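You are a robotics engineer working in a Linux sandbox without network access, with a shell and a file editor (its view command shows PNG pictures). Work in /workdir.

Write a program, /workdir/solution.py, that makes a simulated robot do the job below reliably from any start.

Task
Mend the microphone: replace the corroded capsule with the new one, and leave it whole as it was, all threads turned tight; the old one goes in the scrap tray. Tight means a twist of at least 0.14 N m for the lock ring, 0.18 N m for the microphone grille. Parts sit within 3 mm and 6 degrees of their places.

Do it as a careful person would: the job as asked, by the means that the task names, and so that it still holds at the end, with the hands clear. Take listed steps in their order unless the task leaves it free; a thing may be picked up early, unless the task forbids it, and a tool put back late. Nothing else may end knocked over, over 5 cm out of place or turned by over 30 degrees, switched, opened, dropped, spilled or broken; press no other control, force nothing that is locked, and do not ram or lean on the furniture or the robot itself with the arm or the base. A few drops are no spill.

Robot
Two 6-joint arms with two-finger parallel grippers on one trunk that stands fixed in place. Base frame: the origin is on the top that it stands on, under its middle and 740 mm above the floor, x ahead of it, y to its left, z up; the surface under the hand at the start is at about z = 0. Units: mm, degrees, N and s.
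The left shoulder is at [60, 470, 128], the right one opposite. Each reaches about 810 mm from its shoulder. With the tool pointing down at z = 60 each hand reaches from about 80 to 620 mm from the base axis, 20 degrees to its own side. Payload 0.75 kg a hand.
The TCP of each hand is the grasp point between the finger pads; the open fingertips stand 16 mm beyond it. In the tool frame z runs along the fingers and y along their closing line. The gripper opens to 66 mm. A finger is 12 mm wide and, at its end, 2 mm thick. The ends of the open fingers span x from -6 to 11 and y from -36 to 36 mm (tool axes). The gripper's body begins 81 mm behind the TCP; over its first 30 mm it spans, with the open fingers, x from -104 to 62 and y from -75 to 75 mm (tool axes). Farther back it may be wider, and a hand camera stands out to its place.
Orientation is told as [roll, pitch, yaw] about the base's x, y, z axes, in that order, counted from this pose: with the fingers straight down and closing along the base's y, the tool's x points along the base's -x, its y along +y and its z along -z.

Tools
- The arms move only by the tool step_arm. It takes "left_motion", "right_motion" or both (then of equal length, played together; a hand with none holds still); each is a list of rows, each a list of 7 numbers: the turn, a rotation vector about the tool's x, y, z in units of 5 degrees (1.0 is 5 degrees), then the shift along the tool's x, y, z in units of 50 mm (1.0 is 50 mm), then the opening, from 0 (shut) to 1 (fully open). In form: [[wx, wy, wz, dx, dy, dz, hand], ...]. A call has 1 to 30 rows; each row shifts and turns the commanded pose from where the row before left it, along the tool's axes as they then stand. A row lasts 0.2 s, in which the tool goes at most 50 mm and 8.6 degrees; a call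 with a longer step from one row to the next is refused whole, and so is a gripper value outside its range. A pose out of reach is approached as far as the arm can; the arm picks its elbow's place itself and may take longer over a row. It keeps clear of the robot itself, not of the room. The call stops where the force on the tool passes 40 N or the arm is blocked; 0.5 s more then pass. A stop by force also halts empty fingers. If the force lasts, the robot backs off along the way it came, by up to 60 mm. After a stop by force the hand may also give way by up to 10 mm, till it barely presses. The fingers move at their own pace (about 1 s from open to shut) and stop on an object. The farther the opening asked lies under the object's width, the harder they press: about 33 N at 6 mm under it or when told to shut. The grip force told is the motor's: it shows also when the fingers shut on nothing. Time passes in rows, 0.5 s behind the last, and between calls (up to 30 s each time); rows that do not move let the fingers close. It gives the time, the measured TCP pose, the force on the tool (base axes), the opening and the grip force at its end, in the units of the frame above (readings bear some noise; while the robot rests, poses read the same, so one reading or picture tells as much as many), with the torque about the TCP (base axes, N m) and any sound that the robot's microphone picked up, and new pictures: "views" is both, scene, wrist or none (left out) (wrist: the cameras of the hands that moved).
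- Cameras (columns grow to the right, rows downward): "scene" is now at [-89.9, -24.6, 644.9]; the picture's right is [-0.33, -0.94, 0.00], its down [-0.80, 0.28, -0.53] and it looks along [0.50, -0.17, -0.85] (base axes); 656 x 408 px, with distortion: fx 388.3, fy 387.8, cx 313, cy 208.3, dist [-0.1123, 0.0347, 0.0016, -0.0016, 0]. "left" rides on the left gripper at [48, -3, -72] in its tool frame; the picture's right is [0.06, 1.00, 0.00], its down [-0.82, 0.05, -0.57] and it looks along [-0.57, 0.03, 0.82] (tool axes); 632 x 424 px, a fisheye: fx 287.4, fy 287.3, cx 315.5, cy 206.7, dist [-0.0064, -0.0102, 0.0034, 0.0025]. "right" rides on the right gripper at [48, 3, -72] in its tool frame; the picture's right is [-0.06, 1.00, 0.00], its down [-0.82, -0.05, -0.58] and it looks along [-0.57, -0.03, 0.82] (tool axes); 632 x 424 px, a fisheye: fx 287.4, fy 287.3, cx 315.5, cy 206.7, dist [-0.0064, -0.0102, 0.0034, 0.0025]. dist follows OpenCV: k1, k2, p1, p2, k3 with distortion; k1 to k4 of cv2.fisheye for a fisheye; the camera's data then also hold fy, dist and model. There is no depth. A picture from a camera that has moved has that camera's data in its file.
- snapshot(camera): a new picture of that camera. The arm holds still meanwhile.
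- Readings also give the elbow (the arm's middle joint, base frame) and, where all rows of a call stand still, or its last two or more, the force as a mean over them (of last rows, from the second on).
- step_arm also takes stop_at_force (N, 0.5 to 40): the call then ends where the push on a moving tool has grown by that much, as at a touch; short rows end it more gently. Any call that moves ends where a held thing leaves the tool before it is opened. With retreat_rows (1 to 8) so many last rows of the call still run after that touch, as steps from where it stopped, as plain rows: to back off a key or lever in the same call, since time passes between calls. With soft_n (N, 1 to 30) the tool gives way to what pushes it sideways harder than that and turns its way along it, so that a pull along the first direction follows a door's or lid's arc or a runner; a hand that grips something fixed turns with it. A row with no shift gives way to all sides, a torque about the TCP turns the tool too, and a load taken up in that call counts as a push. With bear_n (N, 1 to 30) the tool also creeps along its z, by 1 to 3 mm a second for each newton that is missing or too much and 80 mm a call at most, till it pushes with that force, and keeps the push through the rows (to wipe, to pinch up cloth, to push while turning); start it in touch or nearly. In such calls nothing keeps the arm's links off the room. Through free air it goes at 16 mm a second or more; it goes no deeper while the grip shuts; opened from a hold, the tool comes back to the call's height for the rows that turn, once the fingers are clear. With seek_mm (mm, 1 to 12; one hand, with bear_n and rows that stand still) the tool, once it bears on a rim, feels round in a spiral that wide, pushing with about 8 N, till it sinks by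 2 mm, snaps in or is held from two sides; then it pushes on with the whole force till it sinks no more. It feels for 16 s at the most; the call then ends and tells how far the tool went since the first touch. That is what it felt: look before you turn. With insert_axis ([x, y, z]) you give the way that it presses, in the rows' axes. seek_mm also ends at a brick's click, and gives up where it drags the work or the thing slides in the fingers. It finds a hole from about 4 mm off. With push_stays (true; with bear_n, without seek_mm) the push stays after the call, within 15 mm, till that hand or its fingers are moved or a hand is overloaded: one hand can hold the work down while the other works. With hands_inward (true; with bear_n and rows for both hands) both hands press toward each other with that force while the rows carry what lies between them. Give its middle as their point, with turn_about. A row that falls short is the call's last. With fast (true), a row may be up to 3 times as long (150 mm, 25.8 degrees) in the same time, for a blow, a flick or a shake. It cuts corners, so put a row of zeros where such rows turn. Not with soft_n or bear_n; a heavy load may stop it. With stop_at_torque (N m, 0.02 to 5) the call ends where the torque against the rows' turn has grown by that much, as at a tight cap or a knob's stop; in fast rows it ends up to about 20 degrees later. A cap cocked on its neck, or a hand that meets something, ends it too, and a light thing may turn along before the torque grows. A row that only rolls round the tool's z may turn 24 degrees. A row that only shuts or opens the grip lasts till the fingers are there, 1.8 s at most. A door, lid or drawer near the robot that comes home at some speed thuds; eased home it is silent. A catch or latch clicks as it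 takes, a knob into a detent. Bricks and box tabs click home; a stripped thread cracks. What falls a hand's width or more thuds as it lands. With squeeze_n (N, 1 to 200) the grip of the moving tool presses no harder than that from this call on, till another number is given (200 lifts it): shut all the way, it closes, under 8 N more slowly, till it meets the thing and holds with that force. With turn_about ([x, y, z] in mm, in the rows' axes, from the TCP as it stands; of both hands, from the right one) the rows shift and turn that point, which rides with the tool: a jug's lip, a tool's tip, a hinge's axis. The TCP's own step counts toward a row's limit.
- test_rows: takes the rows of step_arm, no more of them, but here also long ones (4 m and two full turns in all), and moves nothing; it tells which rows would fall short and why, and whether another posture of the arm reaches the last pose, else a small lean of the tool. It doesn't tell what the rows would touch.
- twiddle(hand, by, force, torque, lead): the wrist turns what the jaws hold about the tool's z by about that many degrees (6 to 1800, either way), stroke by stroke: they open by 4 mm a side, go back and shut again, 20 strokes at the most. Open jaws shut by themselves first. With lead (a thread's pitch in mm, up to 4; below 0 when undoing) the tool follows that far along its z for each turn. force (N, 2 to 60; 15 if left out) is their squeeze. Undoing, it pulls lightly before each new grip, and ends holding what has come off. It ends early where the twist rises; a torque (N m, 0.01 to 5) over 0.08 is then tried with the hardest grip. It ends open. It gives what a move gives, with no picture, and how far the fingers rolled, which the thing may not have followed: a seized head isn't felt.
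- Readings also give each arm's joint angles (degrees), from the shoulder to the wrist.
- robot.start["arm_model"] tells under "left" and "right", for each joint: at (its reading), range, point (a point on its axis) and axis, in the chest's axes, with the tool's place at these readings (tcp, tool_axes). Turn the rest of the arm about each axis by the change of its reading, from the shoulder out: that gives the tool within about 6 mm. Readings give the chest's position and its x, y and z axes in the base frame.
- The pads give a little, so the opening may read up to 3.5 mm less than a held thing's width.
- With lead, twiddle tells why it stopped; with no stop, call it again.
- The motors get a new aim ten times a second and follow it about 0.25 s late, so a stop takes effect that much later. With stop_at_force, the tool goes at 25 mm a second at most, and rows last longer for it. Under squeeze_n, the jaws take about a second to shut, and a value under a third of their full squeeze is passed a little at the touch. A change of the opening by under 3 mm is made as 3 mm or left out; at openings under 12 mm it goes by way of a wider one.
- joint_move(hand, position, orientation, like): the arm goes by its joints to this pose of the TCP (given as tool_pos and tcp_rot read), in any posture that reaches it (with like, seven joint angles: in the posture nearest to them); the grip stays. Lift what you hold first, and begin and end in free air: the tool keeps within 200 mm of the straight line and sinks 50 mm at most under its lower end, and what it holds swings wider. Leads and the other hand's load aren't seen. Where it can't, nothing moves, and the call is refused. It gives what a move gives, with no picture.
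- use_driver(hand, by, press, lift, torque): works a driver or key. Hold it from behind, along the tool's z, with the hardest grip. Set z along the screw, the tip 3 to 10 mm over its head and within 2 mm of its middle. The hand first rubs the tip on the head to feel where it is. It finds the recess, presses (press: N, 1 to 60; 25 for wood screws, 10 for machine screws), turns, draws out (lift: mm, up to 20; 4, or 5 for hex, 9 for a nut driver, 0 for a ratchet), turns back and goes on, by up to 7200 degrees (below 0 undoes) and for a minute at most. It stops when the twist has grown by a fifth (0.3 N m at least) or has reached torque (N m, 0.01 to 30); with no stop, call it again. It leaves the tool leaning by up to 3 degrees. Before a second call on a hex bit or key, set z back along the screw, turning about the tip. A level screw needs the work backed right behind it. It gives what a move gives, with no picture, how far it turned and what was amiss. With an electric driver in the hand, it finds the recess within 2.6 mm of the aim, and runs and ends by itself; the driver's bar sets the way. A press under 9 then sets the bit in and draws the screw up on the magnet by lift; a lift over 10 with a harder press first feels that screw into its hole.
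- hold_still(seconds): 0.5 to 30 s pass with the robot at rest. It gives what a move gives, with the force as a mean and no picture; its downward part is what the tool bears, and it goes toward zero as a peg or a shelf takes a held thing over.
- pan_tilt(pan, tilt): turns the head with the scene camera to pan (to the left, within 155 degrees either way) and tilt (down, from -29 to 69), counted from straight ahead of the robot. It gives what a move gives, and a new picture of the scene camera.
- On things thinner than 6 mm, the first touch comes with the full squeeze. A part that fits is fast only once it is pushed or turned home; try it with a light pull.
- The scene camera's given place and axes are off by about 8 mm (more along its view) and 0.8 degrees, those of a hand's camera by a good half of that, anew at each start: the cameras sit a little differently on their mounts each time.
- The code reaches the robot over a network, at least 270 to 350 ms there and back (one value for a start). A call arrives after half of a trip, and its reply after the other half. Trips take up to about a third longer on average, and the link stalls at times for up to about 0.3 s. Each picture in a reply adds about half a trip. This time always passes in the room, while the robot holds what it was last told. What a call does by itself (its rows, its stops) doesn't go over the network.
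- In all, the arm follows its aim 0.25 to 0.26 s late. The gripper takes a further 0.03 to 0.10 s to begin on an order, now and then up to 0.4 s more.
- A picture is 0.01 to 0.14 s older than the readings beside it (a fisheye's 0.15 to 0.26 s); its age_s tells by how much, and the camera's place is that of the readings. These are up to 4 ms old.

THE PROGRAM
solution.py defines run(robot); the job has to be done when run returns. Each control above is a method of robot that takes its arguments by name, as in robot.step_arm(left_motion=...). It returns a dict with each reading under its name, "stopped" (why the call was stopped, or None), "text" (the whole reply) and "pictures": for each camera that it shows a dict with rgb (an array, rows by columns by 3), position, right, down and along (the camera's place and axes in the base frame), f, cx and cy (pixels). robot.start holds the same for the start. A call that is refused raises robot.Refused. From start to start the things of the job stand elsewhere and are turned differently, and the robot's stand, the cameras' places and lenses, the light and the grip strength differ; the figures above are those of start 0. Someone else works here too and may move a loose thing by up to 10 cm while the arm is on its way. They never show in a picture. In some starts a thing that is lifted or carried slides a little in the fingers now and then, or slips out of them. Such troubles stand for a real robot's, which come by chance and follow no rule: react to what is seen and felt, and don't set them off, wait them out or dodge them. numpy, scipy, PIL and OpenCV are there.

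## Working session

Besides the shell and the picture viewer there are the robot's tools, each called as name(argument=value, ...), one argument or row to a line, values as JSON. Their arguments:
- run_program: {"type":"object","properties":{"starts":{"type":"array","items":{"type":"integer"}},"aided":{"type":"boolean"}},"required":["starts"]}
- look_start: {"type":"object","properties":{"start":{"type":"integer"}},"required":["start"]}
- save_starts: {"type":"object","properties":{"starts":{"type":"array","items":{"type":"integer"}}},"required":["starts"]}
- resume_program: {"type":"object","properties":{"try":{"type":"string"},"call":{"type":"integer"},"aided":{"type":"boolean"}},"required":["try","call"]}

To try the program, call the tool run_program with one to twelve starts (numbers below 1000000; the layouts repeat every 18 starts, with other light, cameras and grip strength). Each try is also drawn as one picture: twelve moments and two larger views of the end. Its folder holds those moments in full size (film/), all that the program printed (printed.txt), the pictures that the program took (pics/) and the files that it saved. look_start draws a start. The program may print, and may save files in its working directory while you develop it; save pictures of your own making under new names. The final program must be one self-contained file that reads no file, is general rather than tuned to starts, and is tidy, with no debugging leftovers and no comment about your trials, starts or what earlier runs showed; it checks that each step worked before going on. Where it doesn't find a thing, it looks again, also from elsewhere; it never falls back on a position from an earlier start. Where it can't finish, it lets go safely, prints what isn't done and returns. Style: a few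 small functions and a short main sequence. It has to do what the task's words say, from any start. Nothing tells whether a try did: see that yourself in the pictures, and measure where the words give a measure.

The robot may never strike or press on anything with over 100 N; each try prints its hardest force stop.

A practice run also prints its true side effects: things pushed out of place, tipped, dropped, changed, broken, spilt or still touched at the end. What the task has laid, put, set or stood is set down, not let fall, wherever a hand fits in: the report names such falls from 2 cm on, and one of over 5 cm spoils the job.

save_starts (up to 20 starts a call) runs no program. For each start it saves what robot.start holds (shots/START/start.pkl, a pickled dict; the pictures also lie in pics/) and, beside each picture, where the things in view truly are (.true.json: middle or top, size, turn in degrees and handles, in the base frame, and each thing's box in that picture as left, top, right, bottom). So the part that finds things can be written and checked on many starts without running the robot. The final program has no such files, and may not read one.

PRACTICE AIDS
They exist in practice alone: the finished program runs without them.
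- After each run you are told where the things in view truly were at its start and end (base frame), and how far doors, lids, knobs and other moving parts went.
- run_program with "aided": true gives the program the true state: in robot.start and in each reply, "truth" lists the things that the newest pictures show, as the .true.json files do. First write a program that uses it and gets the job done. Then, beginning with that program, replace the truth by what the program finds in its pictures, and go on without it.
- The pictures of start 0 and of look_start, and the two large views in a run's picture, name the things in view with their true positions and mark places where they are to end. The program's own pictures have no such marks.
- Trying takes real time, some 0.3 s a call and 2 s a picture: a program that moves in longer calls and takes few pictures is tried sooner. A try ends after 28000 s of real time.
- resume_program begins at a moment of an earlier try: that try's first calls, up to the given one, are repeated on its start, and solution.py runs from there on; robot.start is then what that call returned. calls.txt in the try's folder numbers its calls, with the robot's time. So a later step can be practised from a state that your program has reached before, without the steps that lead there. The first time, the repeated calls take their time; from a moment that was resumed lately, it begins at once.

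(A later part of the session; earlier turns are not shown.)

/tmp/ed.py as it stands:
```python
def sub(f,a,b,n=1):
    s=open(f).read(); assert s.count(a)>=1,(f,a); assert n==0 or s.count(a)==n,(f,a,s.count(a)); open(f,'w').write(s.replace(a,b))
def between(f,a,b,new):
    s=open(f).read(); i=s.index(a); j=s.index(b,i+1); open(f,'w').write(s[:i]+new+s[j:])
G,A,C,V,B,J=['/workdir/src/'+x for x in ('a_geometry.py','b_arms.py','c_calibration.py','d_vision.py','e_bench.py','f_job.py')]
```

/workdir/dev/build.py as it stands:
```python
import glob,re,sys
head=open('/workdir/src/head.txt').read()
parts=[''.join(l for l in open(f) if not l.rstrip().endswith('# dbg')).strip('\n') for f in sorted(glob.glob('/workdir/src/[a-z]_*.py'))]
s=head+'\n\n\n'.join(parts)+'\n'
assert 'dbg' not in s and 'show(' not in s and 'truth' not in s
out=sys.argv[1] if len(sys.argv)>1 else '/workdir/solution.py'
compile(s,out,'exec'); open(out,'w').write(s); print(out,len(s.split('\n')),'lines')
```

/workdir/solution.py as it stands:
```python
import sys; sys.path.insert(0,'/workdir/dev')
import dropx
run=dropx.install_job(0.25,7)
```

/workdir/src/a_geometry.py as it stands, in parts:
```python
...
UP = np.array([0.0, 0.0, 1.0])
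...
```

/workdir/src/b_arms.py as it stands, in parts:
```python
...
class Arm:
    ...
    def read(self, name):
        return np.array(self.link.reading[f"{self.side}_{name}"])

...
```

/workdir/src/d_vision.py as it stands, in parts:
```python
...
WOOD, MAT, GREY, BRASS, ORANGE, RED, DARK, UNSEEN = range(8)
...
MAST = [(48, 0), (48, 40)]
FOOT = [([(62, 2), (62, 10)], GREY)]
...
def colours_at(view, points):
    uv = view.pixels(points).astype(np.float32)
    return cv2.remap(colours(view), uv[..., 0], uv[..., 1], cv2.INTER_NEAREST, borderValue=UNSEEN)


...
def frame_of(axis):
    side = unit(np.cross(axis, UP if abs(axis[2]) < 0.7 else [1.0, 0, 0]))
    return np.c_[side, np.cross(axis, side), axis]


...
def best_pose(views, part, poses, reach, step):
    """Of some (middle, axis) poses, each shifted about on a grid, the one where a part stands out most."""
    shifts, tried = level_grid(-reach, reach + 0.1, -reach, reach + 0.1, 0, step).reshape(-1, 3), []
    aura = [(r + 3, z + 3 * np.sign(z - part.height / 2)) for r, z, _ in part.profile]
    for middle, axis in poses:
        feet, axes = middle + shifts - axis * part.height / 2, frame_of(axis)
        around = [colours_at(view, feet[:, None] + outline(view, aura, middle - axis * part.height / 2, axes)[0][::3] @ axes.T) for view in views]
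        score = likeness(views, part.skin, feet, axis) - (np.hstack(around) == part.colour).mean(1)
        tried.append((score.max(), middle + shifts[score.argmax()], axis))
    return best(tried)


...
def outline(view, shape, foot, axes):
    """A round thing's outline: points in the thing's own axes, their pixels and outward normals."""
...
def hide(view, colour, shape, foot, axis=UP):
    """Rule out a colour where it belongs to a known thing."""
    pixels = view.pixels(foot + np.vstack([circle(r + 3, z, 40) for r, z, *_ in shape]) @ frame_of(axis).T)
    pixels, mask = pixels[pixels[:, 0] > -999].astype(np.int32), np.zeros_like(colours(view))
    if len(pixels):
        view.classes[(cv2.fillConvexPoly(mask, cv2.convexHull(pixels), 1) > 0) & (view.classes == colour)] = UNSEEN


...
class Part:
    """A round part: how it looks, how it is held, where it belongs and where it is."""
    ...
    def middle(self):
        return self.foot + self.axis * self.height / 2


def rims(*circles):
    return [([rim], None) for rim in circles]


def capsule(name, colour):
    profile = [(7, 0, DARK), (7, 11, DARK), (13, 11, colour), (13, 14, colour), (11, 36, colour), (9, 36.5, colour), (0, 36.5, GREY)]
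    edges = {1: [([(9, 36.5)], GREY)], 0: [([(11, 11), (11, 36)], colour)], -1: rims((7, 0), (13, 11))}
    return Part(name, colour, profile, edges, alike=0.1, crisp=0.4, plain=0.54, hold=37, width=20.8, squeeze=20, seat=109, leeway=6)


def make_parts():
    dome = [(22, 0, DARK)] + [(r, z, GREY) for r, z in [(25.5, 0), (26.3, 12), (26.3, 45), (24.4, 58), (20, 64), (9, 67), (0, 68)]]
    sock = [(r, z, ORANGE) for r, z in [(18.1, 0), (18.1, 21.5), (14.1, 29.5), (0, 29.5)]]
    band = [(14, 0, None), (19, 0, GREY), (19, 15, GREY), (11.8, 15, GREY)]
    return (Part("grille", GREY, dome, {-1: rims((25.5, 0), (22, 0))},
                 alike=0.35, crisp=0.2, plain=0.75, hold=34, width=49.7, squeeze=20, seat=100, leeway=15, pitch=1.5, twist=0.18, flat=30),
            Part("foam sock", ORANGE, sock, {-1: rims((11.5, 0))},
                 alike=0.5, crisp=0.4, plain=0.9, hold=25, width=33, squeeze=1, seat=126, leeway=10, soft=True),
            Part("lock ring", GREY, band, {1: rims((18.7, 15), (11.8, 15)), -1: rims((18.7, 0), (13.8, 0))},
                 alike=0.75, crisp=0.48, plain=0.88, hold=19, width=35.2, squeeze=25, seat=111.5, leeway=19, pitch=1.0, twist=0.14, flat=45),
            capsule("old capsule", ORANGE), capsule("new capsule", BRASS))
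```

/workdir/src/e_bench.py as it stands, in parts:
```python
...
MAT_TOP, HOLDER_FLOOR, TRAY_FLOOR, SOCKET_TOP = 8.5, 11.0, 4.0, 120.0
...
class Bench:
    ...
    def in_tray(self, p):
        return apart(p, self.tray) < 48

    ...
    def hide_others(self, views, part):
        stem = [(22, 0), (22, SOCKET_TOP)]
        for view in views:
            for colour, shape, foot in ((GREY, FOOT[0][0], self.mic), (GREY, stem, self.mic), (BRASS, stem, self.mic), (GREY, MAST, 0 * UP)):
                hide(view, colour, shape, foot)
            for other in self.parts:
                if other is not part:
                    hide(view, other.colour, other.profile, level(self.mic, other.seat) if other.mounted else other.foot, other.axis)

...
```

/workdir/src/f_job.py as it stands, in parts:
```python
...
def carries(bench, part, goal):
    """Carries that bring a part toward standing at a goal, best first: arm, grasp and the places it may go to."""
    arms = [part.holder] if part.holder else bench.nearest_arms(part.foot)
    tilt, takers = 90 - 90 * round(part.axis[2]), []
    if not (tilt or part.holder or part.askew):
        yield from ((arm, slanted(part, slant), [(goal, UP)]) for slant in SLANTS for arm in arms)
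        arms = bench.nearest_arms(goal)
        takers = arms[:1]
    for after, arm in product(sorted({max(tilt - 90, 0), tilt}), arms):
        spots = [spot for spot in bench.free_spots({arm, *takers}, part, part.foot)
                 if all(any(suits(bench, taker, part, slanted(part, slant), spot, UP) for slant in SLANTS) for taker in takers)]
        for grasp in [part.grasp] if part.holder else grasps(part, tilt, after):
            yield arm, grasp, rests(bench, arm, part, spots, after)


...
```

View /workdir/pics/s.png

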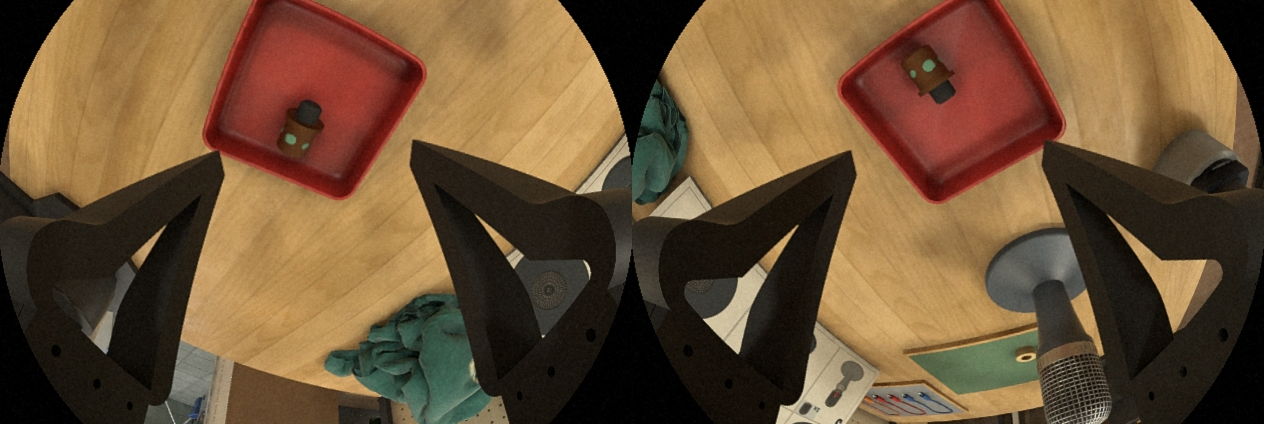

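```bash
cd /workdir; python - <<'E'
exec(open('/tmp/ed.py').read())
sub(J,"product(sorted({max(tilt - 90, 0), tilt}), arms)","product(sorted({max(tilt - 90, 0), tilt}, reverse=bool(tilt == 90 and bench.in_tray(part.middle()))), arms)")
E
python dev/build.py; python -m pyflakes solution.py 2>&1 | head; awk 'length>130' solution.py | wc -l; awk 'length>140' solution.py | cut -c1-170
```

```text
/workdir/solution.py 1371 lines
python3.13: No module named pyflakes
15
        around = [colours_at(view, feet[:, None] + outline(view, aura, middle - axis * part.height / 2, axes)[0][::3] @ axes.T) for view in views]
                 alike=0.75, crisp=0.48, plain=0.88, hold=19, width=35.2, squeeze=25, seat=111.5, leeway=19, pitch=1.0, twist=0.14, flat=45),
            for colour, shape, foot in ((GREY, FOOT[0][0], self.mic), (GREY, stem, self.mic), (BRASS, stem, self.mic), (GREY, MAST, 0 * UP)):
```

```bash
cd /workdir; python - <<'E'
exec(open('/tmp/ed.py').read())
sub(J,"""    for after, arm in product(sorted({max(tilt - 90, 0), tilt}, reverse=bool(tilt == 90 and bench.in_tray(part.middle()))), arms):
""","""    walled_in = bool(tilt == 90 and bench.in_tray(part.middle()))
    for after, arm in product(sorted({max(tilt - 90, 0), tilt}, reverse=walled_in), arms):
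""")
sub(V,"""        feet, axes = middle + shifts - axis * part.height / 2, frame_of(axis)
        around = [colours_at(view, feet[:, None] + outline(view, aura, middle - axis * part.height / 2, axes)[0][::3] @ axes.T) for view in views]
""","""        foot, axes = middle - axis * part.height / 2, frame_of(axis)
        feet = foot + shifts
        around = [colours_at(view, feet[:, None] + outline(view, aura, foot, axes)[0][::3] @ axes.T) for view in views]
""")
between(V,'    return (Part("grille"','capsule("old capsule"','''    return (Part("grille", GREY, dome, {-1: rims((25.5, 0), (22, 0))}, alike=0.35, crisp=0.2, plain=0.75,
                 hold=34, width=49.7, squeeze=20, seat=100, leeway=15, pitch=1.5, twist=0.18, flat=30),
            Part("foam sock", ORANGE, sock, {-1: rims((11.5, 0))}, alike=0.5, crisp=0.4, plain=0.9,
                 hold=25, width=33, squeeze=1, seat=126, leeway=10, soft=True),
            Part("lock ring", GREY, band, band_edges, alike=0.75, crisp=0.48, plain=0.88,
                 hold=19, width=35.2, squeeze=25, seat=111.5, leeway=19, pitch=1.0, twist=0.14, flat=45),
            ''')
sub(V,"""(11.8, 15, GREY)]
""","""(11.8, 15, GREY)]
    band_edges = {1: rims((18.7, 15), (11.8, 15)), -1: rims((18.7, 0), (13.8, 0))}
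""")
sub(V,"""    return Part(name, colour, profile, edges, alike=0.1, crisp=0.4, plain=0.54, hold=37, width=20.8, squeeze=20, seat=109, leeway=6)""",
"""    return Part(name, colour, profile, edges, alike=0.1, crisp=0.4, plain=0.54,
                hold=37, width=20.8, squeeze=20, seat=109, leeway=6)""")
sub(B,"""        stem = [(22, 0), (22, SOCKET_TOP)]
        for view in views:
            for colour, shape, foot in ((GREY, FOOT[0][0], self.mic), (GREY, stem, self.mic), (BRASS, stem, self.mic), (GREY, MAST, 0 * UP)):
                hide(view, colour, shape, foot)
""","""        stem = [(22, 0), (22, SOCKET_TOP)]
        for view in views:
            hide(view, GREY, MAST, np.zeros(3))
            for colour, shape in ((GREY, FOOT[0][0]), (GREY, stem), (BRASS, stem)):
                hide(view, colour, shape, self.mic)
""")
E
python dev/build.py; awk 'length>128 {print length": "$0}' solution.py | cut -c1-190
```

```text
/workdir/solution.py 1376 lines
136:         return [[*(step / 5).tolist(), *(axes.T @ (end - start) / count / 50).tolist(), self.opening] for step, axes in zip(turns, way)]
134:             if apart(at, p) < within and abs(at[2] - p[2]) < within + 1.5 and np.linalg.norm(turn_of(facing @ axes.T)) < within + 0.2:
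130:         sights = [(places[n], np.einsum("kij,kj->ki", axes[n], rays)) for n, rays in ((first, first_rays), (second, second_rays))]
129:         _, middle, axis = best_pose(views, part, [(level(near, floor + rise), axis) for axis in axes for floor in floors], 24, 3)
129:         found += [measure(views, part, middle, turn(UP * angle) @ axis, 6) for angle in ((0,) if axis[2] else (0, 90, 180, 270))]
133:     profile = [(7, 0, DARK), (7, 11, DARK), (13, 11, colour), (13, 14, colour), (11, 36, colour), (9, 36.5, colour), (0, 36.5, GREY)]
131:     dome = [(22, 0, DARK)] + [(r, z, GREY) for r, z in [(25.5, 0), (26.3, 12), (26.3, 45), (24.4, 58), (20, 64), (9, 67), (0, 68)]]
136:         goals = [arm.solve(np.array([x, y * arm.sign, z], float), pointing(yaw * arm.sign, lean, sway * arm.sign)) for arm in self.arms]
133:                     hide(view, other.colour, other.profile, level(self.mic, other.seat) if other.mounted else other.foot, other.axis)
133:                 if self.clearance(part, near, p + hand_points(66) @ axes.T) > 15 and arm.solve(level(p, SAFE), axes, 36) is not None:
135:         """Look for a part anew, on the bench and on the microphone; one that may be leaning on something is taken on less evidence."""
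132:         yield from (Grasp(np.array([0, -sign * part.height / 2, 9]), np.array([0, sign, 0.0]), part.height - 2) for sign in (1, -1))
129:     """Pinch a soft part that hangs on the microphone and stroke it down, from another side each time, till it is seen to sit."""
134:     bring(bench, part, lambda: level(bench.tray, TRAY_FLOOR), lambda: bench.in_tray(part.middle()) and (part.laid or part.misses > 1))
```

run_program(
  starts=[3000,3001,3002,3003,3004,3005,3006,3007,3008,3009,3010,3011],
)

```text
start 3000: the program ran to its end; ended at 944 s after 531 calls; force stops 0; side effects: none; picture: runs/055_start3000/film.png
truly, at the start (base frame, mm): desk microphone middle [180.0, 2.0, 60.0], turned -73.0 degrees; new capsule middle [141.0, 154.0, 12.0], turned 63.0 degrees; microphone grille middle [180.0, 2.0, 134.0], turned -73.0 degrees; scrap tray top [266.0, -177.0, 4.0], turned -75.0 degrees; scrap tray middle [266.0, -177.0, 15.0], turned -75.0 degrees; microphone board middle [285.0, 220.0, 11.0], turned -90.0 degrees; microphone leaflet middle [552.0, 1.0, 133.0], turned -93.0 degrees; blue plug middle [449.0, 296.0, 15.0], turned 49.0 degrees; blue plug middle [487.0, 296.0, 15.0], turned 42.0 degrees; red plug middle [521.0, 296.0, 15.0], turned 42.0 degrees; teal t-shirt middle [522.0, -352.0, 44.0], its own corners (two of the hem, then the upper outer ends) [[428.0, -360.0, 4.0], [532.0, -334.0, 2.0], [441.0, -481.0, 12.0], [453.0, -293.0, 1.0]], the middle of its top edge [632.0, -384.0, 4.0], 12% lying open; red plug middle [559.0, 296.0, 15.0], turned 76.0 degrees; blue patch lead middle [468.0, 393.0, 11.0]
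truly, at the end (base frame, mm): desk microphone middle [179.0, 2.0, 60.0], turned -74.0 degrees; microphone grille middle [179.0, 2.0, 134.0], turned -42.0 degrees; corroded capsule middle [268.0, -174.0, 22.0], turned -93.0 degrees; scrap tray top [266.0, -177.0, 4.0], turned -75.0 degrees; microphone board middle [285.0, 220.0, 11.0], turned -90.0 degrees; scrap tray middle [266.0, -177.0, 15.0], turned -75.0 degrees; blue plug middle [449.0, 296.0, 15.0], turned 49.0 degrees; blue patch lead middle [468.0, 393.0, 11.0]; blue plug middle [487.0, 296.0, 15.0], turned 42.0 degrees; teal t-shirt middle [522.0, -352.0, 44.0], its own corners (two of the hem, then the upper outer ends) [[428.0, -360.0, 4.0], [532.0, -334.0, 2.0], [441.0, -481.0, 12.0], [453.0, -293.0, 1.0]], the middle of its top edge [632.0, -384.0, 4.0], 12% lying open; red plug middle [521.0, 296.0, 15.0], turned 42.0 degrees; red patch lead middle [540.0, 392.0, 11.0]; short lead board middle [540.0, 360.0, 5.0], turned -90.0 degrees; red plug middle [559.0, 296.0, 15.0], turned 76.0 degrees; orange plug middle [593.0, 296.0, 15.0], turned 54.0 degrees
Done: the new capsule is in, both threads are tight and the old capsule is in the scrap tray.

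start 3001: the program ran to its end; ended at 802 s after 447 calls; force stops 0; side effects: none; picture: runs/055_start3001/film.png
truly, at the start (base frame, mm): desk microphone middle [183.0, -13.0, 60.0], turned -50.0 degrees; new capsule middle [77.0, 159.0, 18.0], turned -49.0 degrees; microphone grille middle [183.0, -13.0, 134.0], turned -50.0 degrees; scrap tray top [182.0, -187.0, 4.0], turned -89.0 degrees; microphone board middle [232.0, 211.0, 11.0], turned -94.0 degrees; blue plug middle [399.0, 296.0, 15.0], turned 49.0 degrees; scrap tray middle [182.0, -187.0, 15.0], turned -89.0 degrees; microphone leaflet middle [546.0, -25.0, 133.0], turned -90.0 degrees; blue plug middle [437.0, 296.0, 15.0], turned 42.0 degrees; red plug middle [471.0, 296.0, 15.0], turned 42.0 degrees; red plug middle [509.0, 296.0, 15.0], turned 76.0 degrees; orange plug middle [543.0, 296.0, 15.0], turned 54.0 degrees; blue patch lead middle [418.0, 393.0, 11.0]; short lead board middle [490.0, 360.0, 5.0], turned -90.0 degrees; orange plug middle [581.0, 296.0, 15.0], turned 153.0 degrees; red patch lead middle [490.0, 392.0, 11.0]
truly, at the end (base frame, mm): desk microphone middle [184.0, -13.0, 60.0], turned -51.0 degrees; microphone grille middle [184.0, -13.0, 134.0], turned -23.0 degrees; corroded capsule middle [184.0, -180.0, 22.0], turned -60.0 degrees; scrap tray top [182.0, -187.0, 4.0], turned -89.0 degrees; microphone board middle [232.0, 211.0, 11.0], turned -94.0 degrees; scrap tray middle [182.0, -187.0, 15.0], turned -89.0 degrees; blue plug middle [399.0, 296.0, 15.0], turned 49.0 degrees; blue patch lead middle [418.0, 393.0, 11.0]; blue plug middle [437.0, 296.0, 15.0], turned 42.0 degrees; teal t-shirt middle [472.0, -352.0, 44.0], its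 own corners (two of the hem, then the upper outer ends) [[378.0, -360.0, 4.0], [482.0, -334.0, 2.0], [391.0, -481.0, 12.0], [403.0, -293.0, 1.0]], the middle of its top edge [582.0, -384.0, 4.0], 12% lying open; red plug middle [471.0, 296.0, 15.0], turned 42.0 degrees; red patch lead middle [490.0, 392.0, 11.0]; short lead board middle [490.0, 360.0, 5.0], turned -90.0 degrees; red plug middle [509.0, 296.0, 15.0], turned 76.0 degrees; orange plug middle [543.0, 296.0, 15.0], turned 54.0 degrees; orange patch lead middle [562.0, 393.0, 11.0]
Done: the new capsule is in, both threads are tight and the old capsule is in the scrap tray.

start 3002: the program ran to its end; ended at 762 s after 443 calls; force stops 0; side effects: none; picture: runs/055_start3002/film.png
truly, at the start (base frame, mm): desk microphone middle [188.0, -26.0, 60.0], turned -63.0 degrees; new capsule middle [225.0, 170.0, 29.0], turned -90.0 degrees; microphone grille middle [188.0, -26.0, 134.0], turned -63.0 degrees; scrap tray top [212.0, -186.0, 4.0], turned -94.0 degrees; scrap tray middle [212.0, -186.0, 15.0], turned -94.0 degrees; microphone board middle [285.0, 220.0, 11.0], turned -90.0 degrees; microphone leaflet middle [559.0, -6.0, 133.0], turned -85.0 degrees; teal t-shirt middle [522.0, -352.0, 44.0], its own corners (two of the hem, then the upper outer ends) [[428.0, -360.0, 4.0], [532.0, -334.0, 2.0], [441.0, -481.0, 12.0], [453.0, -293.0, 1.0]], the middle of its top edge [632.0, -384.0, 4.0], 12% lying open; blue plug middle [449.0, 296.0, 15.0], turned 49.0 degrees; blue plug middle [487.0, 296.0, 15.0], turned 42.0 degrees; red plug middle [521.0, 296.0, 15.0], turned 42.0 degrees; red plug middle [559.0, 296.0, 15.0], turned 76.0 degrees
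truly, at the end (base frame, mm): desk microphone middle [188.0, -26.0, 60.0], turned -63.0 degrees; microphone grille middle [188.0, -26.0, 134.0], turned -21.0 degrees; corroded capsule middle [218.0, -183.0, 22.0], turned -72.0 degrees; scrap tray top [212.0, -186.0, 4.0], turned -94.0 degrees; microphone board middle [284.0, 223.0, 11.0], turned -91.0 degrees; scrap tray middle [212.0, -186.0, 15.0], turned -94.0 degrees; blue plug middle [449.0, 296.0, 15.0], turned 49.0 degrees; blue patch lead middle [468.0, 393.0, 11.0]; blue plug middle [487.0, 296.0, 15.0], turned 42.0 degrees; teal t-shirt middle [522.0, -352.0, 44.0], its own corners (two of the hem, then the upper outer ends) [[428.0, -360.0, 4.0], [532.0, -334.0, 2.0], [441.0, -481.0, 12.0], [453.0, -293.0, 1.0]], the middle of its top edge [632.0, -384.0, 4.0], 12% lying open; red plug middle [521.0, 296.0, 15.0], turned 42.0 degrees; red patch lead middle [540.0, 392.0, 11.0]; short lead board middle [540.0, 360.0, 5.0], turned -90.0 degrees; red plug middle [559.0, 296.0, 15.0], turned 76.0 degrees; orange plug middle [593.0, 296.0, 15.0], turned 54.0 degrees
Done: the new capsule is in, both threads are tight and the old capsule is in the scrap tray.

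start 3003: the program ran to its end; ended at 818 s after 454 calls; force stops 0; side effects: none; picture: runs/055_start3003/film.png
truly, at the start (base frame, mm): desk microphone middle [197.0, -15.0, 60.0], turned -115.0 degrees; new capsule middle [159.0, 154.0, 18.0], turned 122.0 degrees; microphone grille middle [197.0, -15.0, 134.0], turned -115.0 degrees; scrap tray top [278.0, -184.0, 4.0], turned -95.0 degrees; scrap tray middle [278.0, -184.0, 15.0], turned -95.0 degrees; microphone board middle [285.0, 220.0, 11.0], turned -90.0 degrees; microphone leaflet middle [553.0, -11.0, 133.0], turned -88.0 degrees; teal t-shirt middle [522.0, -352.0, 44.0], its own corners (two of the hem, then the upper outer ends) [[428.0, -360.0, 4.0], [532.0, -334.0, 2.0], [441.0, -481.0, 12.0], [453.0, -293.0, 1.0]], the middle of its top edge [632.0, -384.0, 4.0], 12% lying open; blue plug middle [449.0, 296.0, 15.0], turned 49.0 degrees; blue plug middle [487.0, 296.0, 15.0], turned 42.0 degrees; red plug middle [521.0, 296.0, 15.0], turned 42.0 degrees; red plug middle [559.0, 296.0, 15.0], turned 76.0 degrees
truly, at the end (base frame, mm): desk microphone middle [197.0, -14.0, 60.0], turned -115.0 degrees; microphone grille middle [197.0, -14.0, 134.0], turned -81.0 degrees; corroded capsule middle [283.0, -180.0, 22.0], turned -135.0 degrees; scrap tray top [278.0, -184.0, 4.0], turned -95.0 degrees; microphone board middle [285.0, 220.0, 11.0], turned -90.0 degrees; scrap tray middle [278.0, -184.0, 15.0], turned -95.0 degrees; blue plug middle [449.0, 296.0, 15.0], turned 49.0 degrees; blue patch lead middle [468.0, 393.0, 11.0]; blue plug middle [487.0, 296.0, 15.0], turned 42.0 degrees; teal t-shirt middle [522.0, -352.0, 44.0], its own corners (two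 of the hem, then the upper outer ends) [[428.0, -360.0, 4.0], [532.0, -334.0, 2.0], [441.0, -481.0, 12.0], [453.0, -293.0, 1.0]], the middle of its top edge [632.0, -384.0, 4.0], 12% lying open; red plug middle [521.0, 296.0, 15.0], turned 42.0 degrees; red patch lead middle [540.0, 392.0, 11.0]; short lead board middle [540.0, 360.0, 5.0], turned -90.0 degrees; red plug middle [559.0, 296.0, 15.0], turned 76.0 degrees; orange plug middle [593.0, 296.0, 15.0], turned 54.0 degrees
Done: the new capsule is in, both threads are tight and the old capsule is in the scrap tray.

start 3004: the program ran to its end; ended at 1040 s after 585 calls; force stops 0; side effects: none; picture: runs/055_start3004/film.png
truly, at the start (base frame, mm): desk microphone middle [247.0, 35.0, 60.0], turned -56.0 degrees; new capsule middle [102.0, 155.0, 18.0], turned 80.0 degrees; microphone grille middle [247.0, 35.0, 134.0], turned -56.0 degrees; scrap tray top [228.0, -154.0, 4.0], turned -88.0 degrees; microphone board middle [235.0, 270.0, 11.0], turned -90.0 degrees; microphone leaflet middle [473.0, 37.0, 133.0], turned -86.0 degrees; scrap tray middle [228.0, -154.0, 15.0], turned -88.0 degrees; blue plug middle [399.0, 346.0, 15.0], turned 49.0 degrees; blue plug middle [437.0, 346.0, 15.0], turned 42.0 degrees; red plug middle [471.0, 346.0, 15.0], turned 42.0 degrees; red plug middle [509.0, 346.0, 15.0], turned 76.0 degrees; blue patch lead middle [418.0, 443.0, 11.0]; teal t-shirt middle [472.0, -302.0, 44.0], its own corners (two of the hem, then the upper outer ends) [[378.0, -310.0, 4.0], [482.0, -284.0, 2.0], [391.0, -431.0, 12.0], [403.0, -243.0, 1.0]], the middle of its top edge [582.0, -334.0, 4.0], 12% lying open; orange plug middle [543.0, 346.0, 15.0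], turned 54.0 degrees; short lead board middle [490.0, 410.0, 5.0], turned -90.0 degrees; red patch lead middle [490.0, 442.0, 11.0]
truly, at the end (base frame, mm): desk microphone middle [248.0, 35.0, 60.0], turned -55.0 degrees; microphone grille middle [248.0, 35.0, 134.0], turned -21.0 degrees; corroded capsule middle [227.0, -150.0, 22.0], turned -65.0 degrees; scrap tray top [228.0, -154.0, 4.0], turned -88.0 degrees; microphone board middle [235.0, 270.0, 11.0], turned -90.0 degrees; blue plug middle [399.0, 346.0, 15.0], turned 49.0 degrees; scrap tray middle [228.0, -154.0, 15.0], turned -88.0 degrees; blue plug middle [437.0, 346.0, 15.0], turned 42.0 degrees; teal t-shirt middle [472.0, -302.0, 44.0], its own corners (two of the hem, then the upper outer ends) [[378.0, -310.0, 4.0], [482.0, -284.0, 2.0], [391.0, -431.0, 12.0], [403.0, -243.0, 1.0]], the middle of its top edge [582.0, -334.0, 4.0], 12% lying open; blue patch lead middle [418.0, 443.0, 11.0]; red plug middle [471.0, 346.0, 15.0], turned 42.0 degrees; red plug middle [509.0, 346.0, 15.0], turned 76.0 degrees; short lead board middle [490.0, 410.0, 5.0], turned -90.0 degrees; red patch lead middle [490.0, 442.0, 11.0]; orange plug middle [543.0, 346.0, 15.0], turned 54.0 degrees; microphone leaflet middle [473.0, 37.0, 133.0], turned -86.0 degrees
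Done: the new capsule is in, both threads are tight and the old capsule is in the scrap tray.

start 3005: the program ran to its end; ended at 745 s after 432 calls; force stops 0; side effects: none; picture: runs/055_start3005/film.png
truly, at the start (base frame, mm): desk microphone middle [198.0, -3.0, 60.0], turned -107.0 degrees; new capsule middle [176.0, 147.0, 27.0], turned 169.0 degrees; microphone grille middle [198.0, -3.0, 134.0], turned -107.0 degrees; scrap tray top [223.0, -185.0, 4.0], turned -89.0 degrees; scrap tray middle [223.0, -185.0, 15.0], turned -89.0 degrees; microphone board middle [280.0, 224.0, 11.0], turned -88.0 degrees; microphone leaflet middle [533.0, -8.0, 133.0], turned -91.0 degrees; blue plug middle [449.0, 296.0, 15.0], turned 49.0 degrees; blue plug middle [487.0, 296.0, 15.0], turned 42.0 degrees; red plug middle [521.0, 296.0, 15.0], turned 42.0 degrees; teal t-shirt middle [522.0, -352.0, 44.0], its own corners (two of the hem, then the upper outer ends) [[428.0, -360.0, 4.0], [532.0, -333.0, 2.0], [441.0, -481.0, 12.0], [453.0, -293.0, 1.0]], the middle of its top edge [632.0, -384.0, 4.0], 12% lying open; red plug middle [559.0, 296.0, 15.0], turned 76.0 degrees; blue patch lead middle [468.0, 393.0, 11.0]; orange plug middle [593.0, 296.0, 15.0], turned 54.0 degrees; short lead board middle [540.0, 360.0, 5.0], turned -90.0 degrees; red patch lead middle [540.0, 392.0, 11.0]
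truly, at the end (base frame, mm): desk microphone middle [198.0, -3.0, 60.0], turned -108.0 degrees; microphone grille middle [198.0, -3.0, 134.0], turned -97.0 degrees; corroded capsule middle [227.0, -181.0, 22.0], turned -117.0 degrees; scrap tray top [223.0, -185.0, 4.0], turned -89.0 degrees; microphone board middle [280.0, 224.0, 11.0], turned -88.0 degrees; scrap tray middle [223.0, -185.0, 15.0], turned -89.0 degrees; blue plug middle [449.0, 296.0, 15.0], turned 49.0 degrees; blue patch lead middle [468.0, 393.0, 11.0]; blue plug middle [487.0, 296.0, 15.0], turned 42.0 degrees; teal t-shirt middle [522.0, -352.0, 44.0], its own corners (two of the hem, then the upper outer ends) [[428.0, -360.0, 4.0], [532.0, -333.0, 2.0], [441.0, -481.0, 12.0], [453.0, -293.0, 1.0]], the middle of its top edge [632.0, -384.0, 4.0], 12% lying open; red plug middle [521.0, 296.0, 15.0], turned 42.0 degrees; red patch lead middle [540.0, 392.0, 11.0]; short lead board middle [540.0, 360.0, 5.0], turned -90.0 degrees; red plug middle [559.0, 296.0, 15.0], turned 76.0 degrees; orange plug middle [593.0, 296.0, 15.0], turned 54.0 degrees
Done: the new capsule is in, both threads are tight and the old capsule is in the scrap tray.

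start 3006: the program ran to its end; ended at 1003 s after 595 calls; force stops 0; side effects: none; picture: runs/055_start3006/film.png
truly, at the start (base frame, mm): desk microphone middle [275.0, -6.0, 60.0], turned -74.0 degrees; new capsule middle [91.0, 113.0, 18.0], turned -179.0 degrees; microphone grille middle [275.0, -6.0, 134.0], turned -74.0 degrees; scrap tray top [227.0, -196.0, 4.0], turned -104.0 degrees; scrap tray middle [227.0, -196.0, 15.0], turned -104.0 degrees; microphone leaflet middle [497.0, -13.0, 133.0], turned -95.0 degrees; microphone board middle [235.0, 220.0, 11.0], turned -90.0 degrees; teal t-shirt middle [472.0, -352.0, 44.0], its own corners (two of the hem, then the upper outer ends) [[378.0, -360.0, 4.0], [482.0, -334.0, 2.0], [391.0, -481.0, 12.0], [403.0, -293.0, 1.0]], the middle of its top edge [582.0, -384.0, 4.0], 12% lying open; blue plug middle [399.0, 296.0, 15.0], turned 49.0 degrees; blue plug middle [437.0, 296.0, 15.0], turned 42.0 degrees; red plug middle [471.0, 296.0, 15.0], turned 42.0 degrees; red plug middle [509.0, 296.0, 15.0], turned 76.0 degrees; orange plug middle [543.0, 296.0, 15.0], turned 54.0 degrees; blue patch lead middle [418.0, 393.0, 11.0]; short lead board middle [490.0, 360.0, 5.0], turned -90.0 degrees
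truly, at the end (base frame, mm): desk microphone middle [276.0, -11.0, 60.0], turned -80.0 degrees; microphone grille middle [276.0, -11.0, 134.0], turned -9.0 degrees; corroded capsule middle [227.0, -193.0, 22.0], turned -84.0 degrees; scrap tray top [227.0, -196.0, 4.0], turned -104.0 degrees; microphone board middle [235.0, 220.0, 11.0], turned -90.0 degrees; scrap tray middle [227.0, -196.0, 15.0], turned -104.0 degrees; blue plug middle [399.0, 296.0, 15.0], turned 49.0 degrees; blue patch lead middle [418.0, 393.0, 11.0]; blue plug middle [437.0, 296.0, 15.0], turned 42.0 degrees; teal t-shirt middle [472.0, -352.0, 44.0], its own corners (two of the hem, then the upper outer ends) [[378.0, -360.0, 4.0], [482.0, -334.0, 2.0], [391.0, -481.0, 12.0], [403.0, -293.0, 1.0]], the middle of its top edge [582.0, -384.0, 4.0], 12% lying open; red plug middle [471.0, 296.0, 15.0], turned 42.0 degrees; red patch lead middle [490.0, 392.0, 11.0]; short lead board middle [490.0, 360.0, 5.0], turned -90.0 degrees; red plug middle [509.0, 296.0, 15.0], turned 76.0 degrees; orange plug middle [543.0, 296.0, 15.0], turned 54.0 degrees; orange patch lead middle [562.0, 393.0, 11.0]
Done: the new capsule is in, both threads are tight and the old capsule is in the scrap tray.

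start 3007: the program ran to its end; ended at 799 s after 440 calls; force stops 0; side effects: none; picture: runs/055_start3007/film.png
truly, at the start (base frame, mm): desk microphone middle [215.0, 49.0, 60.0], turned -121.0 degrees; new capsule middle [139.0, 216.0, 18.0], turned 160.0 degrees; microphone grille middle [215.0, 49.0, 134.0], turned -121.0 degrees; scrap tray top [245.0, -137.0, 4.0], turned -85.0 degrees; microphone board middle [285.0, 270.0, 11.0], turned -90.0 degrees; blue plug middle [449.0, 346.0, 15.0], turned 49.0 degrees; blue plug middle [487.0, 346.0, 15.0], turned 42.0 degrees; microphone leaflet middle [571.0, 39.0, 133.0], turned -97.0 degrees; red plug middle [521.0, 346.0, 15.0], turned 42.0 degrees; teal t-shirt middle [522.0, -302.0, 44.0], its own corners (two of the hem, then the upper outer ends) [[428.0, -310.0, 4.0], [532.0, -283.0, 2.0], [441.0, -431.0, 12.0], [453.0, -243.0, 1.0]], the middle of its top edge [632.0, -334.0, 4.0], 12% lying open; red plug middle [559.0, 346.0, 15.0], turned 76.0 degrees; blue patch lead middle [468.0, 443.0, 11.0]; orange plug middle [593.0, 346.0, 15.0], turned 54.0 degrees; short lead board middle [540.0, 410.0, 5.0], turned -90.0 degrees; scrap tray middle [245.0, -137.0, 15.0], turned -85.0 degrees; red patch lead middle [540.0, 442.0, 11.0]
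truly, at the end (base frame, mm): desk microphone middle [215.0, 49.0, 60.0], turned -122.0 degrees; microphone grille middle [215.0, 49.0, 134.0], turned -72.0 degrees; corroded capsule middle [252.0, -134.0, 22.0], turned -141.0 degrees; scrap tray top [245.0, -137.0, 4.0], turned -85.0 degrees; microphone board middle [285.0, 270.0, 11.0], turned -90.0 degrees; scrap tray middle [245.0, -137.0, 15.0], turned -85.0 degrees; blue plug middle [449.0, 346.0, 15.0], turned 49.0 degrees; blue plug middle [487.0, 346.0, 15.0], turned 42.0 degrees; blue patch lead middle [468.0, 443.0, 11.0]; teal t-shirt middle [522.0, -302.0, 44.0], its own corners (two of the hem, then the upper outer ends) [[428.0, -310.0, 4.0], [532.0, -283.0, 2.0], [441.0, -431.0, 12.0], [453.0, -243.0, 1.0]], the middle of its top edge [632.0, -334.0, 4.0], 12% lying open; red plug middle [521.0, 346.0, 15.0], turned 42.0 degrees; short lead board middle [540.0, 410.0, 5.0], turned -90.0 degrees; red plug middle [559.0, 346.0, 15.0], turned 76.0 degrees; red patch lead middle [540.0, 442.0, 11.0]; orange plug middle [593.0, 346.0, 15.0], turned 54.0 degrees
Done: the new capsule is in, both threads are tight and the old capsule is in the scrap tray.

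start 3008: the program ran to its end; ended at 828 s after 464 calls; force stops 0; side effects: none; picture: runs/055_start3008/film.png
truly, at the start (base frame, mm): desk microphone middle [176.0, 15.0, 60.0], turned -108.0 degrees; new capsule middle [225.0, 170.0, 29.0], turned -90.0 degrees; microphone grille middle [176.0, 15.0, 134.0], turned -108.0 degrees; scrap tray top [229.0, -184.0, 4.0], turned -71.0 degrees; scrap tray middle [229.0, -184.0, 15.0], turned -71.0 degrees; microphone board middle [285.0, 220.0, 11.0], turned -90.0 degrees; microphone leaflet middle [571.0, -28.0, 133.0], turned -95.0 degrees; blue plug middle [449.0, 296.0, 15.0], turned 49.0 degrees; blue plug middle [487.0, 296.0, 15.0], turned 42.0 degrees; teal t-shirt middle [522.0, -352.0, 44.0], its own corners (two of the hem, then the upper outer ends) [[428.0, -360.0, 4.0], [532.0, -334.0, 2.0], [441.0, -481.0, 12.0], [453.0, -293.0, 1.0]], the middle of its top edge [632.0, -384.0, 4.0], 12% lying open; red plug middle [521.0, 296.0, 15.0], turned 42.0 degrees; blue patch lead middle [468.0, 393.0, 11.0]; red plug middle [559.0, 296.0, 15.0], turned 76.0 degrees; short lead board middle [540.0, 360.0, 5.0], turned -90.0 degrees; orange plug middle [593.0, 296.0, 15.0], turned 54.0 degrees; red patch lead middle [540.0, 392.0, 11.0]
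truly, at the end (base frame, mm): desk microphone middle [176.0, 16.0, 60.0], turned -107.0 degrees; microphone grille middle [176.0, 16.0, 134.0], turned -82.0 degrees; corroded capsule middle [229.0, -181.0, 22.0], turned -127.0 degrees; scrap tray top [229.0, -184.0, 4.0], turned -71.0 degrees; microphone board middle [284.0, 222.0, 11.0], turned -91.0 degrees; scrap tray middle [229.0, -184.0, 15.0], turned -71.0 degrees; blue plug middle [449.0, 296.0, 15.0], turned 49.0 degrees; blue patch lead middle [468.0, 393.0, 11.0]; blue plug middle [487.0, 296.0, 15.0], turned 42.0 degrees; teal t-shirt middle [522.0, -352.0, 44.0], its own corners (two of the hem, then the upper outer ends) [[428.0, -360.0, 4.0], [532.0, -334.0, 2.0], [441.0, -481.0, 12.0], [453.0, -293.0, 1.0]], the middle of its top edge [632.0, -384.0, 4.0], 12% lying open; red plug middle [521.0, 296.0, 15.0], turned 42.0 degrees; red patch lead middle [540.0, 392.0, 11.0]; short lead board middle [540.0, 360.0, 5.0], turned -90.0 degrees; red plug middle [559.0, 296.0, 15.0], turned 76.0 degrees; orange plug middle [593.0, 296.0, 15.0], turned 54.0 degrees
Done: the new capsule is in, both threads are tight and the old capsule is in the scrap tray.

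start 3009: the program ran to its end; ended at 916 s after 548 calls; force stops 1, the hardest at 40 N; side effects: none; picture: runs/055_start3009/film.png
truly, at the start (base frame, mm): desk microphone middle [151.0, 39.0, 60.0], turned -67.0 degrees; new capsule middle [90.0, 269.0, 13.0], turned 51.0 degrees; microphone grille middle [151.0, 39.0, 134.0], turned -67.0 degrees; scrap tray top [178.0, -137.0, 4.0], turned -123.0 degrees; blue plug middle [399.0, 346.0, 15.0], turned 49.0 degrees; microphone board middle [235.0, 270.0, 11.0], turned -90.0 degrees; blue plug middle [437.0, 346.0, 15.0], turned 42.0 degrees; red plug middle [471.0, 346.0, 15.0], turned 42.0 degrees; microphone leaflet middle [493.0, 40.0, 133.0], turned -81.0 degrees; red plug middle [509.0, 346.0, 15.0], turned 76.0 degrees; blue patch lead middle [418.0, 443.0, 11.0]; orange plug middle [543.0, 346.0, 15.0], turned 54.0 degrees; short lead board middle [490.0, 410.0, 5.0], turned -90.0 degrees; red patch lead middle [490.0, 442.0, 11.0]; teal t-shirt middle [472.0, -302.0, 44.0], its own corners (two of the hem, then the upper outer ends) [[378.0, -310.0, 4.0], [482.0, -283.0, 2.0], [391.0, -431.0, 12.0], [403.0, -243.0, 1.0]], the middle of its top edge [582.0, -334.0, 4.0], 12% lying open; orange plug middle [581.0, 346.0, 15.0], turned 153.0 degrees
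truly, at the end (base frame, mm): desk microphone middle [148.0, 50.0, 60.0], turned -67.0 degrees; microphone grille middle [148.0, 50.0, 134.0], turned -22.0 degrees; corroded capsule middle [182.0, -136.0, 22.0], turned -77.0 degrees; scrap tray top [178.0, -137.0, 4.0], turned -123.0 degrees; microphone board middle [235.0, 270.0, 11.0], turned -90.0 degrees; blue plug middle [399.0, 346.0, 15.0], turned 49.0 degrees; blue plug middle [437.0, 346.0, 15.0], turned 42.0 degrees; scrap tray middle [178.0, -137.0, 15.0], turned -123.0 degrees; blue patch lead middle [418.0, 443.0, 11.0]; teal t-shirt middle [472.0, -302.0, 44.0], its own corners (two of the hem, then the upper outer ends) [[378.0, -310.0, 4.0], [482.0, -283.0, 2.0], [391.0, -431.0, 12.0], [403.0, -243.0, 1.0]], the middle of its top edge [582.0, -334.0, 4.0], 12% lying open; red plug middle [471.0, 346.0, 15.0], turned 42.0 degrees; red plug middle [509.0, 346.0, 15.0], turned 76.0 degrees; short lead board middle [490.0, 410.0, 5.0], turned -90.0 degrees; red patch lead middle [490.0, 442.0, 11.0]; orange plug middle [543.0, 346.0, 15.0], turned 54.0 degrees; orange plug middle [581.0, 346.0, 15.0], turned 153.0 degrees
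Done: the new capsule is in, both threads are tight and the old capsule is in the scrap tray.

start 3010: the program ran to its end; ended at 895 s after 502 calls; force stops 0; side effects: none; picture: runs/055_start3010/film.png
truly, at the start (base frame, mm): desk microphone middle [218.0, -63.0, 60.0], turned -99.0 degrees; new capsule middle [123.0, 104.0, 12.0], turned -102.0 degrees; microphone grille middle [218.0, -63.0, 134.0], turned -99.0 degrees; scrap tray top [223.0, -235.0, 4.0], turned -98.0 degrees; microphone board middle [285.0, 170.0, 11.0], turned -90.0 degrees; scrap tray middle [223.0, -235.0, 15.0], turned -98.0 degrees; microphone leaflet middle [556.0, -69.0, 133.0], turned -80.0 degrees; blue plug middle [449.0, 246.0, 15.0], turned 49.0 degrees; blue plug middle [487.0, 246.0, 15.0], turned 42.0 degrees; teal t-shirt middle [522.0, -402.0, 44.0], its own corners (two of the hem, then the upper outer ends) [[428.0, -410.0, 4.0], [532.0, -384.0, 2.0], [441.0, -531.0, 12.0], [453.0, -343.0, 1.0]], the middle of its top edge [632.0, -434.0, 4.0], 12% lying open; red plug middle [521.0, 246.0, 15.0], turned 42.0 degrees; red plug middle [559.0, 246.0, 15.0], turned 76.0 degrees; blue patch lead middle [468.0, 343.0, 11.0]; orange plug middle [593.0, 246.0, 15.0], turned 54.0 degrees; short lead board middle [540.0, 310.0, 5.0], turned -90.0 degrees
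truly, at the end (base frame, mm): desk microphone middle [218.0, -63.0, 60.0], turned -99.0 degrees; microphone grille middle [218.0, -63.0, 134.0], turned -51.0 degrees; corroded capsule middle [231.0, -233.0, 22.0], turned -119.0 degrees; scrap tray top [223.0, -235.0, 4.0], turned -98.0 degrees; scrap tray middle [223.0, -235.0, 15.0], turned -98.0 degrees; microphone board middle [285.0, 170.0, 11.0], turned -90.0 degrees; blue plug middle [449.0, 246.0, 15.0], turned 49.0 degrees; blue patch lead middle [468.0, 343.0, 11.0]; blue plug middle [487.0, 246.0, 15.0], turned 42.0 degrees; teal t-shirt middle [522.0, -402.0, 44.0], its own corners (two of the hem, then the upper outer ends) [[428.0, -410.0, 4.0], [532.0, -384.0, 2.0], [441.0, -531.0, 12.0], [453.0, -343.0, 1.0]], the middle of its top edge [632.0, -434.0, 4.0], 12% lying open; red plug middle [521.0, 246.0, 15.0], turned 42.0 degrees; red patch lead middle [540.0, 342.0, 11.0]; short lead board middle [540.0, 310.0, 5.0], turned -90.0 degrees; red plug middle [559.0, 246.0, 15.0], turned 76.0 degrees; orange plug middle [593.0, 246.0, 15.0], turned 54.0 degrees; microphone leaflet middle [556.0, -69.0, 133.0], turned -80.0 degrees
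Done: the new capsule is in, both threads are tight and the old capsule is in the scrap tray.

start 3011: the program ran to its end; ended at 775 s after 418 calls; force stops 0; side effects: none; picture: runs/055_start3011/film.png
truly, at the start (base frame, mm): desk microphone middle [171.0, -5.0, 60.0], turned -60.0 degrees; new capsule middle [135.0, 172.0, 18.0], turned -145.0 degrees; microphone grille middle [171.0, -5.0, 134.0], turned -60.0 degrees; scrap tray top [278.0, -196.0, 4.0], turned -81.0 degrees; scrap tray middle [278.0, -196.0, 15.0], turned -81.0 degrees; microphone board middle [285.0, 211.0, 11.0], turned -89.0 degrees; microphone leaflet middle [544.0, -5.0, 133.0], turned -90.0 degrees; blue plug middle [449.0, 296.0, 15.0], turned 49.0 degrees; blue plug middle [487.0, 296.0, 15.0], turned 42.0 degrees; red plug middle [521.0, 296.0, 15.0], turned 42.0 degrees; teal t-shirt middle [522.0, -352.0, 44.0], its own corners (two of the hem, then the upper outer ends) [[428.0, -360.0, 4.0], [532.0, -334.0, 2.0], [441.0, -481.0, 12.0], [453.0, -293.0, 1.0]], the middle of its top edge [632.0, -384.0, 4.0], 12% lying open; red plug middle [559.0, 296.0, 15.0], turned 76.0 degrees; blue patch lead middle [468.0, 393.0, 11.0]; orange plug middle [593.0, 296.0, 15.0], turned 54.0 degrees; short lead board middle [540.0, 360.0, 5.0], turned -90.0 degrees; red patch lead middle [540.0, 392.0, 11.0]
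truly, at the end (base frame, mm): desk microphone middle [172.0, -5.0, 60.0], turned -60.0 degrees; microphone grille middle [172.0, -5.0, 134.0], turned -12.0 degrees; corroded capsule middle [278.0, -192.0, 22.0], turned -80.0 degrees; scrap tray top [278.0, -196.0, 4.0], turned -81.0 degrees; microphone board middle [285.0, 211.0, 11.0], turned -89.0 degrees; scrap tray middle [278.0, -196.0, 15.0], turned -81.0 degrees; blue plug middle [449.0, 296.0, 15.0], turned 49.0 degrees; blue patch lead middle [468.0, 393.0, 11.0]; blue plug middle [487.0, 296.0, 15.0], turned 42.0 degrees; teal t-shirt middle [522.0, -352.0, 44.0], its own corners (two of the hem, then the upper outer ends) [[428.0, -360.0, 4.0], [532.0, -334.0, 2.0], [441.0, -481.0, 12.0], [453.0, -293.0, 1.0]], the middle of its top edge [632.0, -384.0, 4.0], 12% lying open; red plug middle [521.0, 296.0, 15.0], turned 42.0 degrees; red patch lead middle [540.0, 392.0, 11.0]; short lead board middle [540.0, 360.0, 5.0], turned -90.0 degrees; red plug middle [559.0, 296.0, 15.0], turned 76.0 degrees; orange plug middle [593.0, 296.0, 15.0], turned 54.0 degrees
Done: the new capsule is in, both threads are tight and the old capsule is in the scrap tray.
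```

```bash
cd /workdir; mkdir -p keep; cp solution.py keep/solution_055.py; cp -r src keep/src_055; ls runs/055_start3009 runs/055_start3009/film; head -c 1500 runs/055_start3009/calls.txt; echo; grep -n -i "stop\|force" runs/055_start3009/calls.txt | cut -c1-220 | head -30
```

```text
runs/055_start3009:
calls.txt
film
film.png
pics
printed.txt
solution.py

runs/055_start3009/film:
00_0s.png
01_56s.png
02_83s.png
03_124s.png
04_177s.png
05_219s.png
06_314s.png
07_389s.png
08_534s.png
09_736s.png
10_816s.png
11_916s.png
1 3.1 s step_arm
2 4.1 s step_arm
3 7.1 s step_arm
4 8.2 s step_arm
5 13.1 s step_arm
6 14.1 s step_arm
7 16.3 s step_arm
8 17.3 s step_arm
9 20.1 s step_arm
10 21.2 s step_arm
11 23.3 s step_arm
12 24.4 s step_arm
13 26.9 s step_arm
14 27.9 s step_arm
15 30.7 s step_arm
16 31.7 s step_arm
17 34.1 s step_arm
18 35.1 s step_arm
19 37.8 s step_arm
20 56.3 s step_arm
21 57.3 s step_arm
22 58.6 s step_arm
23 59.9 s step_arm
24 61.3 s step_arm
25 62.5 s step_arm
26 63.9 s step_arm
27 65.0 s step_arm
28 67.2 s step_arm
29 68.3 s step_arm
30 69.6 s step_arm
31 70.6 s step_arm
32 71.7 s step_arm
33 72.8 s step_arm
34 73.8 s step_arm
35 75.4 s step_arm
36 76.5 s step_arm
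37 78.5 s step_arm
38 82.7 s step_arm
39 83.9 s step_arm
40 88.0 s step_arm
41 89.0 s step_arm
42 90.3 s step_arm
43 91.3 s step_arm
44 92.4 s step_arm
45 93.4 s step_arm
46 95.6 s step_arm
47 96.7 s step_arm
48 101.7 s step_arm
49 103.1 s step_arm
50 107.1 s step_arm
51 108.2 s step_arm
52 109.5 s step_arm
53 111.7 s step_arm
54 112.7 s step_arm
55 117.9 s step_arm
56 119.1 s step_arm
57 123.1 s step_arm
58 124.2 s step_arm
59 125.5 s step_arm
60 127.5 s step_arm
61 128.5 s step_arm
62 133.6 s step_arm
63 135.1 s step_arm
64 137.3 s step_arm
65 138.4 s step_arm
66 139.6 s step_arm
67 140.7 s step_arm
68 141.7 s step_arm
69 142.9 s step_arm
70 144.0 s step_arm
71 148.7 s step_arm
72 150.5 s step_arm
73 151.5 s step_arm
74 153.2 s step_arm
75 154.3 s step_arm
76 155.3 s step_arm
77 156.6 s step_arm
78 158.0 s step_arm
```

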